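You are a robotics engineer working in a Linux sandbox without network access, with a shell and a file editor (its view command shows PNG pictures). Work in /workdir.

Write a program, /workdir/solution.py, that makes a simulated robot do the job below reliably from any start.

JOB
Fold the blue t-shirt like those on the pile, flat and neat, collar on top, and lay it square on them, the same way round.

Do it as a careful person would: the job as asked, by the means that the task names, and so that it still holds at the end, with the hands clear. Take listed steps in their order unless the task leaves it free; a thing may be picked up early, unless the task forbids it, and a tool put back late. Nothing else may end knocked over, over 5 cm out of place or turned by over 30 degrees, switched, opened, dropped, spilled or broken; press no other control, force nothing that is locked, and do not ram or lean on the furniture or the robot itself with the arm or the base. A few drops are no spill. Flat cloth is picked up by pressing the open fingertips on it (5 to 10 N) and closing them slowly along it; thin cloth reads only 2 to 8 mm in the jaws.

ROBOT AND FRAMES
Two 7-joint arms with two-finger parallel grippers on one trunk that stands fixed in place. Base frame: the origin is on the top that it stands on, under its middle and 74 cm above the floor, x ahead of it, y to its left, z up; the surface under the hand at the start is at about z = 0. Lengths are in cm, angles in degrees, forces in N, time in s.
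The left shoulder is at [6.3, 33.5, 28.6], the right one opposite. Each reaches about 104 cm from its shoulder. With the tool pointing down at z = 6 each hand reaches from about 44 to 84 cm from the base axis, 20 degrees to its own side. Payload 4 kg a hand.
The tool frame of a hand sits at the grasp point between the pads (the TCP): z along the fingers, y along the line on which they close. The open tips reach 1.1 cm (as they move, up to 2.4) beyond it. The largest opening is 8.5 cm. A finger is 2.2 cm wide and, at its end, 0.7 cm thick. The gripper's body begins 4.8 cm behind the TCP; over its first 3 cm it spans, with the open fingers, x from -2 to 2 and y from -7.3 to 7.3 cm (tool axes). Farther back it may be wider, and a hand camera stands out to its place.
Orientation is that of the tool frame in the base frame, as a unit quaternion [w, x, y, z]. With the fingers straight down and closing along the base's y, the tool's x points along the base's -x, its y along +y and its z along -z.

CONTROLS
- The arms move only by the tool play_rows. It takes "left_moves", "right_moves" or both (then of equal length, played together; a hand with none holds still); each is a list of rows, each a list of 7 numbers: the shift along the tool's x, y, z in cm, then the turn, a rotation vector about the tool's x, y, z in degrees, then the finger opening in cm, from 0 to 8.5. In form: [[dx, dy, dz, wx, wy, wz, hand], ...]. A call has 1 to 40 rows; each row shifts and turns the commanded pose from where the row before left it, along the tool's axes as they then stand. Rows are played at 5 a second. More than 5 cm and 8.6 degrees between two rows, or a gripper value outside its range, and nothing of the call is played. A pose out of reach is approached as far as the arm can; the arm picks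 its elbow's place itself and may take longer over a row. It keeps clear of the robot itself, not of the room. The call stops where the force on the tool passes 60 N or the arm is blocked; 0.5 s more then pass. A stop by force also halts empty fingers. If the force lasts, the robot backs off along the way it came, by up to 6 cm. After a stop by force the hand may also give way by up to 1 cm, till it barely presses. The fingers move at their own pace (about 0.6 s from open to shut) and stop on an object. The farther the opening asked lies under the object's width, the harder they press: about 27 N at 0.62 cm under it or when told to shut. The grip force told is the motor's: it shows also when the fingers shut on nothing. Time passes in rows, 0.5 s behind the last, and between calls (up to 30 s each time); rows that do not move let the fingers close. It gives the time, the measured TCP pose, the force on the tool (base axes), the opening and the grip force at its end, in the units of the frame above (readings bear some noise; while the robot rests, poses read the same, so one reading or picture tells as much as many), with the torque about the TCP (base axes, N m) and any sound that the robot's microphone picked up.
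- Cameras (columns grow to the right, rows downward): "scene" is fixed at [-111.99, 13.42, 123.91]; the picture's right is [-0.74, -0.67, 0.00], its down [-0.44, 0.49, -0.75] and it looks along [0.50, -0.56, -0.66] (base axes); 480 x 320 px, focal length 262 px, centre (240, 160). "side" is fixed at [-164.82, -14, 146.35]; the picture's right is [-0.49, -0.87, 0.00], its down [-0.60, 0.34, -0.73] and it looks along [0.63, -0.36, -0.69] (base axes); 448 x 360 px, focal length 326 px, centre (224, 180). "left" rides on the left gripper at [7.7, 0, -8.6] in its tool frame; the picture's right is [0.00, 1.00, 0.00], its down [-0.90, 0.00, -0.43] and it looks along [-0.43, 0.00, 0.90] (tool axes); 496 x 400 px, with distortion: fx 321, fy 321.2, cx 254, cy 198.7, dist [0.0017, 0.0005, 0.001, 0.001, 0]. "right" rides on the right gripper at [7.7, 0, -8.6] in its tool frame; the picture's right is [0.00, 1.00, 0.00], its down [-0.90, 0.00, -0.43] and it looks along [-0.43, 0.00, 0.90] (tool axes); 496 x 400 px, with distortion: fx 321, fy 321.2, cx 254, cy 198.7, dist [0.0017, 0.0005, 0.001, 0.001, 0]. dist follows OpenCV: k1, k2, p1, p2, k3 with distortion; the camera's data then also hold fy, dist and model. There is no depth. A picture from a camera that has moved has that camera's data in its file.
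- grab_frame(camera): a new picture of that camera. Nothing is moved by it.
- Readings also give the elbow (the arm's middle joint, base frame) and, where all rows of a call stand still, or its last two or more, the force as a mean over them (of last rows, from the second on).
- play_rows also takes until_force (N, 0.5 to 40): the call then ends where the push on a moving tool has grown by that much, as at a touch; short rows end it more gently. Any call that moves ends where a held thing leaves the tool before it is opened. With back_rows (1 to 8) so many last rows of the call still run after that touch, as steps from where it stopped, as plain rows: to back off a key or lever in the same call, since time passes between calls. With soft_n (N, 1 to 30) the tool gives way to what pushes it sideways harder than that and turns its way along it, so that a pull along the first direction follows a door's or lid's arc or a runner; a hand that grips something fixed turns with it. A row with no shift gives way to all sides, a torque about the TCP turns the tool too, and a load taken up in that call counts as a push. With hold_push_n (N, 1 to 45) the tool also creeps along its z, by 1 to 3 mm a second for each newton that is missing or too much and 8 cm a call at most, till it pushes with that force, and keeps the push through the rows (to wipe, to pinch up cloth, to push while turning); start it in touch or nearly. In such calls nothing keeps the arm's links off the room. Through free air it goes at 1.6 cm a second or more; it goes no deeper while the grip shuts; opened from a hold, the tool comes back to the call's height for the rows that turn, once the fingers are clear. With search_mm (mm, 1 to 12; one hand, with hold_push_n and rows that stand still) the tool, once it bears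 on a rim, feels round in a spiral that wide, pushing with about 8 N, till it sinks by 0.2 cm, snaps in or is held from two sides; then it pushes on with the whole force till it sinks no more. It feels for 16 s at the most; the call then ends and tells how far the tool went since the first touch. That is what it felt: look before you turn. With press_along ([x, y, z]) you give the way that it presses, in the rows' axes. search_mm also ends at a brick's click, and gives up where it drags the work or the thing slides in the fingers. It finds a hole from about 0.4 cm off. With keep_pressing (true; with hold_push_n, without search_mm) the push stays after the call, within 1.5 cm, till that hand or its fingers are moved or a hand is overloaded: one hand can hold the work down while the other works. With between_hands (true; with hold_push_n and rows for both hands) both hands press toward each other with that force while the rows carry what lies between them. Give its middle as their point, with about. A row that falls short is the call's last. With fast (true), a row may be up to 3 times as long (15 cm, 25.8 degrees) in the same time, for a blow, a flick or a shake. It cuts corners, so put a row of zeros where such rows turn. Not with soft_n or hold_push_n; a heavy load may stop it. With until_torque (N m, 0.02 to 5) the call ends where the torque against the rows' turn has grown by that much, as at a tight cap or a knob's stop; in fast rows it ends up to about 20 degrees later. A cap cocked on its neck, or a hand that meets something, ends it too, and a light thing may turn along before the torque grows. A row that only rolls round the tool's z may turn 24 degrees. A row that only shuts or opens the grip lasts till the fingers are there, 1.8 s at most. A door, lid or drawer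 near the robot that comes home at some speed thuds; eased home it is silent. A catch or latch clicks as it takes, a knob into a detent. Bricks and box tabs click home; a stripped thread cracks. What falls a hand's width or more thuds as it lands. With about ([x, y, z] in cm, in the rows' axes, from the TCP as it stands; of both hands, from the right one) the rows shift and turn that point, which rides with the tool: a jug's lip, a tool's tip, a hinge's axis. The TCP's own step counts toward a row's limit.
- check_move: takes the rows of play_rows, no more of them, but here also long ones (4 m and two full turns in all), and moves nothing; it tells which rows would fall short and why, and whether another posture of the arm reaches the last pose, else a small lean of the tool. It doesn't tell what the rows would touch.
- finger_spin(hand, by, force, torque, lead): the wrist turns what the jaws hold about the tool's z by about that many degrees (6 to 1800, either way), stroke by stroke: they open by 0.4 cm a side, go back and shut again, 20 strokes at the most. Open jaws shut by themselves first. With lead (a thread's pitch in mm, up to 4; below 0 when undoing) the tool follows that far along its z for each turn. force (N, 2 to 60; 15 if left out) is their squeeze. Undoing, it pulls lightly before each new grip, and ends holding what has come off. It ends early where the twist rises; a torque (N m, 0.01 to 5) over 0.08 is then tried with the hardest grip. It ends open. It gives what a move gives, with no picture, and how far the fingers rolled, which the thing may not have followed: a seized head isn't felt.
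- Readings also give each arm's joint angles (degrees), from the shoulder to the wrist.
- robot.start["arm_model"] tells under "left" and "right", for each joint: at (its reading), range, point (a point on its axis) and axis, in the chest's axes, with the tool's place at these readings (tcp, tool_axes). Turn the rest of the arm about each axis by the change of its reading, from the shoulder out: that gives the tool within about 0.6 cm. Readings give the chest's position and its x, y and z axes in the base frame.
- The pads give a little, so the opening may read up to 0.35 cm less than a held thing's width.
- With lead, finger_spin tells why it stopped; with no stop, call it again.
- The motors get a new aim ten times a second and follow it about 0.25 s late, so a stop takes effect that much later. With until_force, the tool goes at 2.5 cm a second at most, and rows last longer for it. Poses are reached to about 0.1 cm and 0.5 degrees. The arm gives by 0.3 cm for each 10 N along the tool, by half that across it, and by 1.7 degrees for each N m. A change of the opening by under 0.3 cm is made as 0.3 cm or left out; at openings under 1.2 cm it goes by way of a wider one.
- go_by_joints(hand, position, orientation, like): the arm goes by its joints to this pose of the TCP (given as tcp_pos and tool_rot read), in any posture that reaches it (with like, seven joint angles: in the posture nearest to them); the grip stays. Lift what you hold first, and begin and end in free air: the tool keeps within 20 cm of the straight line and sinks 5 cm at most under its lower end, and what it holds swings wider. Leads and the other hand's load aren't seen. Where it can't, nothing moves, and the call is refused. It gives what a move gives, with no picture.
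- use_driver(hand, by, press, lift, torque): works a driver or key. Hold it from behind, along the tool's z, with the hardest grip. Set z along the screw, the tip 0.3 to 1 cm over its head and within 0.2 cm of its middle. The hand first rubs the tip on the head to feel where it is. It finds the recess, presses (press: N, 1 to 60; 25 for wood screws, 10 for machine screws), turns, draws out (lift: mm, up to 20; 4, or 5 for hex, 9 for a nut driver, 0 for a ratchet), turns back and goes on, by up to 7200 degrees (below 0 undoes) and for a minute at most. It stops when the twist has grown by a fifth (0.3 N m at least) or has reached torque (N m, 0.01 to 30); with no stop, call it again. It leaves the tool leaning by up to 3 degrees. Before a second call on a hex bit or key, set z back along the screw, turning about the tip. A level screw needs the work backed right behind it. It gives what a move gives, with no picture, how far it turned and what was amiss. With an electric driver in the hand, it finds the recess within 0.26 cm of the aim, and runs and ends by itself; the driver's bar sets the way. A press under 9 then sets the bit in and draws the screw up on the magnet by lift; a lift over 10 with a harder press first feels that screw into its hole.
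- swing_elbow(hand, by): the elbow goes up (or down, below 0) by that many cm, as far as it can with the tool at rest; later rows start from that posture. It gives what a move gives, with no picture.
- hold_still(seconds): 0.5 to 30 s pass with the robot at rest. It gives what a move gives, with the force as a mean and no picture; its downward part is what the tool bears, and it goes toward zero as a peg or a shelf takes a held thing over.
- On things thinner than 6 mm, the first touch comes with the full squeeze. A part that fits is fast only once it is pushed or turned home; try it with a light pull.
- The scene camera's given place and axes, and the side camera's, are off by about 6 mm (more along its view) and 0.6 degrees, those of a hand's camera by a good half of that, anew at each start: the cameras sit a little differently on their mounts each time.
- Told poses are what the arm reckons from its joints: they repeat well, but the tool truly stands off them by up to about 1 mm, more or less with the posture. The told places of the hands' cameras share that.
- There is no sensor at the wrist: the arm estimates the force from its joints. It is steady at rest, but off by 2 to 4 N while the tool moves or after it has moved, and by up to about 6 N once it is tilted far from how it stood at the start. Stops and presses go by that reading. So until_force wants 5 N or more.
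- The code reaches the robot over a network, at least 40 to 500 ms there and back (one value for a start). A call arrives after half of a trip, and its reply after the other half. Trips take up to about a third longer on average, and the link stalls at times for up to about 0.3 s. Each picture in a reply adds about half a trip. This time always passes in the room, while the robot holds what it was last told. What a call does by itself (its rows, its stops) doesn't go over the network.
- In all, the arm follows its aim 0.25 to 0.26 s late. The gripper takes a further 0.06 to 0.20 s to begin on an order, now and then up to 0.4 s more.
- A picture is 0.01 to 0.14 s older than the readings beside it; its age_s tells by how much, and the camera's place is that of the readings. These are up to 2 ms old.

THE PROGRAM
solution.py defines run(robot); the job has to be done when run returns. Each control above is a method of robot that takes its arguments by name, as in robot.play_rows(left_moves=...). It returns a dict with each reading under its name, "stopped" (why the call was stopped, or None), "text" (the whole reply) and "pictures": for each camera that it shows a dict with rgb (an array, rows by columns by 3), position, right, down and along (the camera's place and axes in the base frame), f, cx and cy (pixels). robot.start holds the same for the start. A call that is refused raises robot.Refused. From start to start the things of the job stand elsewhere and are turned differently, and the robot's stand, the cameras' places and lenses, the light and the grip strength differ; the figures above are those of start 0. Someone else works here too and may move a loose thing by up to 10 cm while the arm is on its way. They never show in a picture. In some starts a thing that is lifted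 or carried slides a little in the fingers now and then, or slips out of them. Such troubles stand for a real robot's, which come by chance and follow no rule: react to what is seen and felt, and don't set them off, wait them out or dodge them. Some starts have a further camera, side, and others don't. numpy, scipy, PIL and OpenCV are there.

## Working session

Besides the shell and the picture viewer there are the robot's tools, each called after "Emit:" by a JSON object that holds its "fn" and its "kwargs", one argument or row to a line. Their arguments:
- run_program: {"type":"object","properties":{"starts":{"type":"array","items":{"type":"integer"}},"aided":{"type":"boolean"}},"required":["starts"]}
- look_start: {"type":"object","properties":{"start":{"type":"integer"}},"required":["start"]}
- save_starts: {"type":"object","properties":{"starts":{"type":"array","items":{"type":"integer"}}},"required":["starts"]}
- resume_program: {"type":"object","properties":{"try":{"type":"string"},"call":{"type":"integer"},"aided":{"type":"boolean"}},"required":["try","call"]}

Start 0 reads:
t: 0.0
left_tcp_pos: [54.29, -2.22, 30.07]
left_tool_rot: [0.0, 0.0, 1.0, 0.0]
left_ft_force: [0.0, 0.0, 0.0]
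left_ft_torque: [0.0, 0.0, 0.0]
left_opening: 8.51
left_grip_force: 0.0
left_joint angles: [32.8, 42.8, -8.6, 44.9, 5.8, 92.6, 141.1]
left_elbow: [30.31, 18.02, 59.47]
right_tcp_pos: [40.75, -47.64, 33.55]
right_tool_rot: [0.001, 0.0, 1.0, 0.0]
right_ft_force: [0.0, 0.0, 0.0]
right_ft_torque: [0.0, 0.0, 0.0]
right_opening: 8.51
right_grip_force: 0.1
right_joint angles: [23.5, 12.6, 58.5, 92.5, -10.9, 81.0, -143.9]
right_elbow: [15.19, -29.89, 69.51]
chest position: [-0.01, 0.02, 28.59]
chest axes: [[1.0, 0.0, 0.0], [0.0, 1.0, 0.0], [0.0, 0.0, 1.0]]
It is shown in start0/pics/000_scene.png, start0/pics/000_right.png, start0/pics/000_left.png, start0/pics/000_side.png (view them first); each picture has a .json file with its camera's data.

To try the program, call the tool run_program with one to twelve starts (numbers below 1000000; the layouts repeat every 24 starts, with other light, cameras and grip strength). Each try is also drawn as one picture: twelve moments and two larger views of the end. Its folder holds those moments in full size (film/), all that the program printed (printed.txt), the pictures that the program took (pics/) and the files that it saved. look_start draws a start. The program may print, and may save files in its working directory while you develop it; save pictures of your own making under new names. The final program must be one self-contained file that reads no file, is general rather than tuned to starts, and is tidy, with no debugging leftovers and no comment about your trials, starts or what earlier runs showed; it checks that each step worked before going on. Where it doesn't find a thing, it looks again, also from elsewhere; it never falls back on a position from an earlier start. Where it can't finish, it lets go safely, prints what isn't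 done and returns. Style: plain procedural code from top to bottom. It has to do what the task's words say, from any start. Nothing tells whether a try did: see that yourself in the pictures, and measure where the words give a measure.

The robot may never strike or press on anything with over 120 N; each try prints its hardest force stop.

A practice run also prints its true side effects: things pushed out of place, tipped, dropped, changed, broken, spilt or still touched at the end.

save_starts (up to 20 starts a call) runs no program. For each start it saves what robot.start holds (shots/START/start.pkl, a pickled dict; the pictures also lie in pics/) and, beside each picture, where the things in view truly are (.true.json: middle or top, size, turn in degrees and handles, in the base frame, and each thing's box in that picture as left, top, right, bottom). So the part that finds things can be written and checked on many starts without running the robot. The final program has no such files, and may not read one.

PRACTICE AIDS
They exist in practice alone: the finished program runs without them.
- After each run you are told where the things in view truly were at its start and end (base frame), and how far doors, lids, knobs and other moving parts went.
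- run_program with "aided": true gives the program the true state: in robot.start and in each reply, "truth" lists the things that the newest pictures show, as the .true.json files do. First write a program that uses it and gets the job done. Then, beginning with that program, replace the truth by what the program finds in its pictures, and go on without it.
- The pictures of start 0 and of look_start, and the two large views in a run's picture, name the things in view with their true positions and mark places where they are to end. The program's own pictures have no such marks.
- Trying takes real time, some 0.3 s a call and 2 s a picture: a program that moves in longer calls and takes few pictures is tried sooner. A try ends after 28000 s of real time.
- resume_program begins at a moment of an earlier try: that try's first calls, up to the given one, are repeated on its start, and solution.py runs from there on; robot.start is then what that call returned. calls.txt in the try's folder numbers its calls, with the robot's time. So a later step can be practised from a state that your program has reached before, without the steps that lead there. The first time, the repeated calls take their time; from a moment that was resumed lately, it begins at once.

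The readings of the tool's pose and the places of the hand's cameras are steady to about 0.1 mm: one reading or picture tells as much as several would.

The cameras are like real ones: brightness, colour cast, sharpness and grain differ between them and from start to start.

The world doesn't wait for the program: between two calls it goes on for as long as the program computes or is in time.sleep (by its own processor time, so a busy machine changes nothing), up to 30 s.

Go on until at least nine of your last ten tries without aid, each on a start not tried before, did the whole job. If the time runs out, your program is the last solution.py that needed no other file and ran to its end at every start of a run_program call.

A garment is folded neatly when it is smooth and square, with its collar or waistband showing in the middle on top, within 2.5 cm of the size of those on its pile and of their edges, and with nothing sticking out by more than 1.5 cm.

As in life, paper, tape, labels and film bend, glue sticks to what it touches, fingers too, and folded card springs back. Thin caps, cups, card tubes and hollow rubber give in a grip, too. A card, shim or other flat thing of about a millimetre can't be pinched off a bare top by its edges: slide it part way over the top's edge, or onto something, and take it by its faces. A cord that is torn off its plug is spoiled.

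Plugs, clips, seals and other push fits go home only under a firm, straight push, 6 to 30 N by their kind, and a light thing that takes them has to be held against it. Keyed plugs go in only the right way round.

```bash
cd /workdir; ls -laR . | head -50; for f in start0/pics/*.json; do echo $f; cat $f; echo; done; nproc; free -g; python3 -V
```

```text
.:
total 16
drwxr-xr-x  4 agent agent 4096 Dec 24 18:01 .
drwxr-xr-x 22 root  root  4096 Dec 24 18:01 ..
drwxr-xr-x  2 agent agent 4096 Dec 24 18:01 pics
drwxr-xr-x  3 agent agent 4096 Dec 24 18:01 start0

./pics:
total 8
drwxr-xr-x 2 agent agent 4096 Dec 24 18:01 .
drwxr-xr-x 4 agent agent 4096 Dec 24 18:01 ..

./start0:
total 12
drwxr-xr-x 3 agent agent 4096 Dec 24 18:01 .
drwxr-xr-x 4 agent agent 4096 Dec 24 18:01 ..
drwxr-xr-x 2 agent agent 4096 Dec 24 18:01 pics

./start0/pics:
total 1088
drwxr-xr-x 2 agent agent   4096 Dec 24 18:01 .
drwxr-xr-x 3 agent agent   4096 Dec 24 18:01 ..
-rw-r--r-- 1 agent agent    264 Jan  1  1970 000_left.json
-rw-r--r-- 1 agent agent 265583 Jan  1  1970 000_left.png
-rw-r--r-- 1 agent agent    267 Jan  1  1970 000_right.json
-rw-r--r-- 1 agent agent 294266 Jan  1  1970 000_right.png
-rw-r--r-- 1 agent agent    199 Jan  1  1970 000_scene.json
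-rw-r--r-- 1 agent agent 260167 Jan  1  1970 000_scene.png
-rw-r--r-- 1 agent agent    198 Jan  1  1970 000_side.json
-rw-r--r-- 1 agent agent 264664 Jan  1  1970 000_side.png
start0/pics/000_left.json
{"position": [46.67, -2.2, 38.66], "right": [0.001, 1.0, 0.001], "down": [0.9022, -0.0014, 0.4313], "along": [0.4313, 0.0004, -0.9022], "f": 321.0, "cx": 254.0, "cy": 198.7, "fy": 321.2, "dist": [0.0017, 0.0005, 0.001, 0.001, 0], "model": "radial", "age_s": 0.036}
start0/pics/000_right.json
{"position": [33.05, -47.64, 42.18], "right": [0.001, 1.0, 0.0014], "down": [0.9016, -0.0015, 0.4327], "along": [0.4327, 0.0008, -0.9016], "f": 321.0, "cx": 254.0, "cy": 198.7, "fy": 321.2, "dist": [0.0017, 0.0005, 0.001, 0.001, 0], "model": "radial", "age_s": 0.021}
start0/pics/000_scene.json
{"position": [-111.99, 13.42, 123.91], "right": [-0.7444, -0.6677, 0.0], "down": [-0.4432, 0.4942, -0.7479], "along": [0.4994, -0.5568, -0.6638], "f": 261.9, "cx": 240.0, "cy": 160.0, "age_s": 0.099}
start0/pics/000_side.json
{"position": [-164.82, -14.0, 146.35], "right": [-0.4928, -0.8702, 0.0], "down": [-0.5966, 0.3379, -0.728], "along": [0.6334, -0.3587, -0.6856], "f": 325.7, "cx": 224.0, "cy": 180.0, "age_s": 0.092}
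2
               total        used        free      shared  buff/cache   available
Mem:               3           0           3           0           0           3
Swap:              0           0           0
Python 3.13.15
```

View /workdir/start0/pics/000_scene.png

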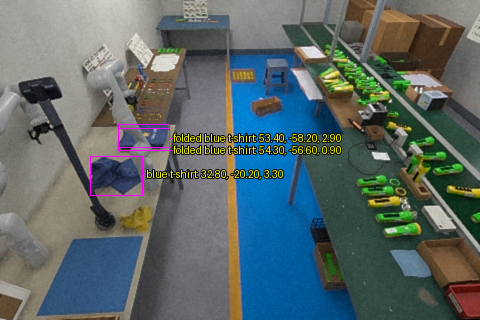

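View /workdir/start0/pics/000_right.png

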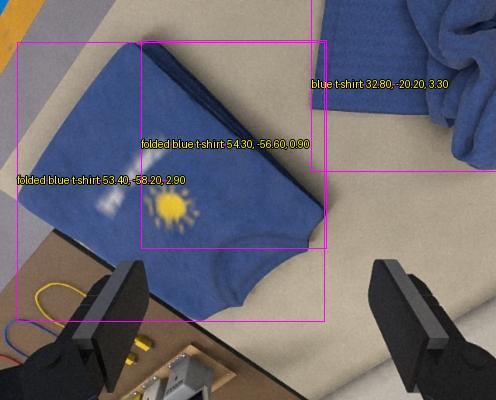

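View /workdir/start0/pics/000_left.png

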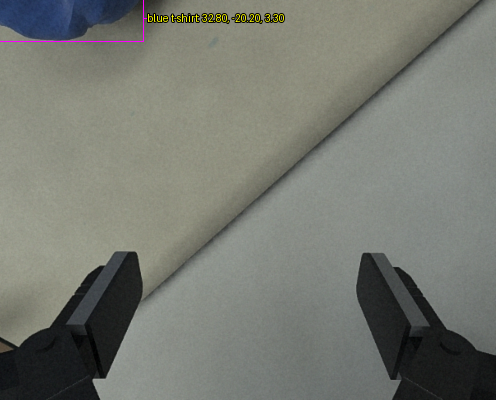

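View /workdir/start0/pics/000_side.png

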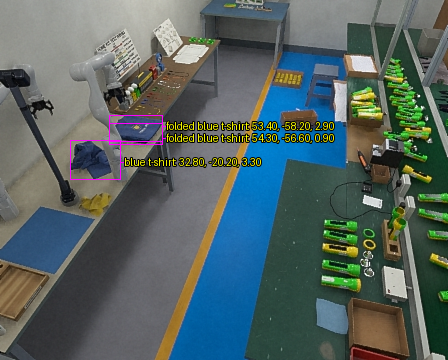

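Emit:
{"fn": "save_starts", "kwargs": {
  "starts": [0,1,2,3,4,5,6,7,8,9,10,11,12,13,14,15,16,17,18,19]
}}

```text
shots/0: start.pkl, pics/000_scene.true.json, pics/000_right.true.json, pics/000_left.true.json, pics/000_side.true.json
shots/1: start.pkl, pics/000_scene.true.json, pics/000_right.true.json, pics/000_left.true.json, pics/000_side.true.json
shots/2: start.pkl, pics/000_scene.true.json, pics/000_right.true.json, pics/000_left.true.json, pics/000_side.true.json
shots/3: start.pkl, pics/000_scene.true.json, pics/000_right.true.json, pics/000_left.true.json, pics/000_side.true.json
shots/4: start.pkl, pics/000_scene.true.json, pics/000_right.true.json, pics/000_left.true.json, pics/000_side.true.json
shots/5: start.pkl, pics/000_scene.true.json, pics/000_right.true.json, pics/000_left.true.json, pics/000_side.true.json
shots/6: start.pkl, pics/000_scene.true.json, pics/000_right.true.json, pics/000_left.true.json, pics/000_side.true.json
shots/7: start.pkl, pics/000_scene.true.json, pics/000_right.true.json, pics/000_left.true.json, pics/000_side.true.json
shots/8: start.pkl, pics/000_scene.true.json, pics/000_right.true.json, pics/000_left.true.json, pics/000_side.true.json
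shots/9: start.pkl, pics/000_scene.true.json, pics/000_right.true.json, pics/000_left.true.json, pics/000_side.true.json
shots/10: start.pkl, pics/000_scene.true.json, pics/000_right.true.json, pics/000_left.true.json, pics/000_side.true.json
shots/11: start.pkl, pics/000_scene.true.json, pics/000_right.true.json, pics/000_left.true.json, pics/000_side.true.json
shots/12: start.pkl, pics/000_scene.true.json, pics/000_right.true.json, pics/000_left.true.json, pics/000_side.true.json
shots/13: start.pkl, pics/000_scene.true.json, pics/000_right.true.json, pics/000_left.true.json, pics/000_side.true.json
shots/14: start.pkl, pics/000_scene.true.json, pics/000_right.true.json, pics/000_left.true.json, pics/000_side.true.json
shots/15: start.pkl, pics/000_scene.true.json, pics/000_right.true.json, pics/000_left.true.json, pics/000_side.true.json
shots/16: start.pkl, pics/000_scene.true.json, pics/000_right.true.json, pics/000_left.true.json, pics/000_side.true.json
shots/17: start.pkl, pics/000_scene.true.json, pics/000_right.true.json, pics/000_left.true.json, pics/000_side.true.json
shots/18: start.pkl, pics/000_scene.true.json, pics/000_right.true.json, pics/000_left.true.json, pics/000_side.true.json
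shots/19: start.pkl, pics/000_scene.true.json, pics/000_right.true.json, pics/000_left.true.json, pics/000_side.true.json
```

Emit:
{"fn": "save_starts", "kwargs": {
  "starts": [20,21,22,23,24,25,26,27]
}}

```text
shots/20: start.pkl, pics/000_scene.true.json, pics/000_right.true.json, pics/000_left.true.json, pics/000_side.true.json
shots/21: start.pkl, pics/000_scene.true.json, pics/000_right.true.json, pics/000_left.true.json, pics/000_side.true.json
shots/22: start.pkl, pics/000_scene.true.json, pics/000_right.true.json, pics/000_left.true.json, pics/000_side.true.json
shots/23: start.pkl, pics/000_scene.true.json, pics/000_right.true.json, pics/000_left.true.json, pics/000_side.true.json
shots/24: start.pkl, pics/000_scene.true.json, pics/000_right.true.json, pics/000_left.true.json, pics/000_side.true.json
shots/25: start.pkl, pics/000_scene.true.json, pics/000_right.true.json, pics/000_left.true.json, pics/000_side.true.json
shots/26: start.pkl, pics/000_scene.true.json, pics/000_right.true.json, pics/000_left.true.json, pics/000_side.true.json
shots/27: start.pkl, pics/000_scene.true.json, pics/000_right.true.json, pics/000_left.true.json, pics/000_side.true.json
```

```bash
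cd /workdir; ls shots/0 shots/0/pics; cat shots/0/pics/000_scene.true.json; echo; cat shots/0/pics/000_right.true.json; echo; python3 -c "
import pickle,pprint
d=pickle.load(open('shots/0/start.pkl','rb'))
for k,v in d.items():
    if k=='pictures':
        for c,p in v.items(): print(c,{a:(b if a!='rgb' else b.shape) for a,b in p.items()})
    else: print(k,':',v)
"; pip list 2>/dev/null; which gcc g++ cc
```

```text
shots/0:
pics
start.pkl

shots/0/pics:
000_left.json
000_left.png
000_left.true.json
000_right.json
000_right.png
000_right.true.json
000_scene.json
000_scene.png
000_scene.true.json
000_side.json
000_side.png
000_side.true.json
{"time_s": 0.0, "things": [{"name": "blue t-shirt", "centre": [32.8, -20.2, 3.3], "corners": [[15.0, -38.8, 1.8], [40.0, -40.8, 0.2], [43.3, -13.4, 5.5], [12.1, -16.6, 0.2]], "top_z": 13.2, "own_corners": [[40.0, -40.8, 0.2], [12.1, -16.6, 0.2], [34.7, -7.3, 0.1], [42.3, -17.0, 0.1]], "lies_open": 0.25, "neck": [35.7, -17.9, 7.3], "box": [90, 156, 142, 195]}, {"name": "folded blue t-shirt", "centre": [53.4, -58.2, 2.9], "size": [28.6, 37.2, 2.0], "yaw": -44.0, "tilt": 0, "foot_top_z": [2.0, 3.9], "box": [118, 124, 169, 147]}, {"name": "folded blue t-shirt", "centre": [54.3, -56.6, 0.9], "size": [28.6, 37.2, 2.0], "yaw": -46.0, "tilt": 0, "foot_top_z": [-0.4, 2.2], "box": [118, 128, 169, 150]}]}
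{"time_s": 0.0, "things": [{"name": "blue t-shirt", "centre": [32.8, -20.2, 3.3], "corners": [[15.0, -38.8, 1.8], [40.0, -40.8, 0.2], [43.3, -13.4, 5.5], [12.1, -16.6, 0.2]], "top_z": 13.2, "own_corners": [[40.0, -40.8, 0.2], [12.1, -16.6, 0.2], [34.7, -7.3, 0.1], [42.3, -17.0, 0.1]], "lies_open": 0.25, "neck": [35.7, -17.9, 7.3], "box": [311, -5, 511, 171]}, {"name": "folded blue t-shirt", "centre": [53.4, -58.2, 2.9], "size": [28.6, 37.2, 2.0], "yaw": -44.0, "tilt": 0, "foot_top_z": [2.0, 3.9], "box": [17, 42, 324, 321]}, {"name": "folded blue t-shirt", "centre": [54.3, -56.6, 0.9], "size": [28.6, 37.2, 2.0], "yaw": -46.0, "tilt": 0, "foot_top_z": [-0.4, 2.2], "box": [141, 40, 326, 248]}]}
stopped : None
text : t: 0.0
left_tcp_pos: [54.29, -2.22, 30.07]
left_tool_rot: [0.0, 0.0, 1.0, 0.0]
left_ft_force: [0.0, 0.0, 0.0]
left_ft_torque: [0.0, 0.0, 0.0]
left_opening: 8.51
left_grip_force: 0.0
left_joint angles: [32.8, 42.8, -8.6, 44.9, 5.8, 92.6, 141.1]
left_elbow: [30.31, 18.02, 59.47]
right_tcp_pos: [40.75, -47.64, 33.55]
right_tool_rot: [0.001, 0.0, 1.0, 0.0]
right_ft_force: [0.0, 0.0, 0.0]
right_ft_torque: [0.0, 0.0, 0.0]
right_opening: 8.51
right_grip_force: 0.1
right_joint angles: [23.5, 12.6, 58.5, 92.5, -10.9, 81.0, -143.9]
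right_elbow: [15.19, -29.89, 69.51]
chest position: [-0.01, 0.02, 28.59]
chest axes: [[1.0, 0.0, 0.0], [0.0, 1.0, 0.0], [0.0, 0.0, 1.0]]
t : 0.0
left_tcp_pos : [54.29, -2.22, 30.07]
left_tool_rot : [0.0, 0.0, 1.0, 0.0]
left_ft_force : [0.0, 0.0, 0.0]
left_ft_torque : [0.0, 0.0, 0.0]
left_opening : 8.51
left_grip_force : 0.0
left_joint angles : [32.8, 42.8, -8.6, 44.9, 5.8, 92.6, 141.1]
left_elbow : [30.31, 18.02, 59.47]
right_tcp_pos : [40.75, -47.64, 33.55]
right_tool_rot : [0.001, 0.0, 1.0, 0.0]
right_ft_force : [0.0, 0.0, 0.0]
right_ft_torque : [0.0, 0.0, 0.0]
right_opening : 8.51
right_grip_force : 0.1
right_joint angles : [23.5, 12.6, 58.5, 92.5, -10.9, 81.0, -143.9]
right_elbow : [15.19, -29.89, 69.51]
chest position : [-0.01, 0.02, 28.59]
chest axes : [[1.0, 0.0, 0.0], [0.0, 1.0, 0.0], [0.0, 0.0, 1.0]]
scene {'position': array([-111.99,   13.42,  123.91]), 'right': array([-0.7444, -0.6677,  0.    ]), 'down': array([-0.4432,  0.4942, -0.7479]), 'along': array([ 0.4994, -0.5568, -0.6638]), 'f': 261.9, 'cx': 240.0, 'cy': 160.0, 'age_s': 0.099, 'rgb': (320, 480, 3)}
right {'position': array([ 33.05, -47.64,  42.18]), 'right': array([0.001 , 1.    , 0.0014]), 'down': array([ 0.9016, -0.0015,  0.4327]), 'along': array([ 4.327e-01,  8.000e-04, -9.016e-01]), 'f': 321.0, 'cx': 254.0, 'cy': 198.7, 'fy': 321.2, 'dist': array([0.0017, 0.0005, 0.001 , 0.001 , 0.    ]), 'model': 'radial', 'age_s': 0.021, 'rgb': (400, 496, 3)}
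left {'position': array([46.67, -2.2 , 38.66]), 'right': array([0.001, 1.   , 0.001]), 'down': array([ 0.9022, -0.0014,  0.4313]), 'along': array([ 4.313e-01,  4.000e-04, -9.022e-01]), 'f': 321.0, 'cx': 254.0, 'cy': 198.7, 'fy': 321.2, 'dist': array([0.0017, 0.0005, 0.001 , 0.001 , 0.    ]), 'model': 'radial', 'age_s': 0.036, 'rgb': (400, 496, 3)}
side {'position': array([-164.82,  -14.  ,  146.35]), 'right': array([-0.4928, -0.8702,  0.    ]), 'down': array([-0.5966,  0.3379, -0.728 ]), 'along': array([ 0.6334, -0.3587, -0.6856]), 'f': 325.7, 'cx': 224.0, 'cy': 180.0, 'age_s': 0.092, 'rgb': (360, 448, 3)}
arm_model : {'left': {'at': [32.81, 42.8, -8.58, 44.91, 5.84, 92.58, 141.11], 'range': [[-175.0, 175.0], [-126.0, 126.0], [-175.0, 175.0], [2.0, 145.0], [-175.0, 175.0], [-117.0, 117.0], [-175.0, 175.0]], 'point': [[6.0, 33.0, -12.83], [6.29, 33.45, 0.0], [18.65, 26.24, 15.44], [30.27, 18.0, 30.94], [46.08, 4.45, 31.95], [54.31, -2.21, 32.42], [54.3, -2.22, 15.68]], 'axis': [[0.0, 0.0, -1.0], [0.5418, 0.8405, 0.0], [0.5711, -0.3682, 0.7337], [0.6278, 0.7717, -0.1014], [0.7778, -0.6268, 0.0452], [0.6275, 0.7786, 0.0002], [0.0002, 0.0001, -1.0]], 'slides': [False, False, False, False, False, False, False], 'tcp': [54.3, -2.22, 1.47], 'tool_axes': [[-1.0, -0.0005, -0.0002], [-0.0005, 1.0, 0.0001], [0.0002, 0.0001, -1.0]]}, 'right': {'at': [23.51, 12.61, 58.51, 92.47, -10.93, 80.96, -143.87], 'range': [[-175.0, 175.0], [-126.0, 126.0], [-175.0, 175.0], [2.0, 145.0], [-175.0, 175.0], [-117.0, 117.0], [-175.0, 175.0]], 'point': [[6.0, -33.0, -12.83], [6.21, -33.49, 0.0], [10.68, -32.25, 20.53], [15.24, -29.9, 40.95], [32.24, -41.51, 37.58], [40.7, -47.65, 35.92], [40.74, -47.64, 19.18]], 'axis': [[0.0, 0.0, 1.0], [-0.399, 0.917, 0.0], [-0.2002, -0.0871, -0.9759], [0.5547, 0.811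, -0.1861], [-0.7982, 0.5818, 0.156], [0.5892, 0.808, 0.0011], [-0.0016, -0.0002, 1.0]], 'slides': [False, False, False, False, False, False, False], 'tcp': [40.76, -47.64, 4.97], 'tool_axes': [[-1.0, -0.0006, -0.0016], [-0.0006, 1.0, 0.0002], [0.0016, 0.0002, -1.0]]}}which: no gcc in (/usr/local/sbin:/usr/local/bin:/usr/sbin:/usr/bin:/sbin:/bin)
which: no g++ in (/usr/local/sbin:/usr/local/bin:/usr/sbin:/usr/bin:/sbin:/bin)
which: no cc in (/usr/local/sbin:/usr/local/bin:/usr/sbin:/usr/bin:/sbin:/bin)
```

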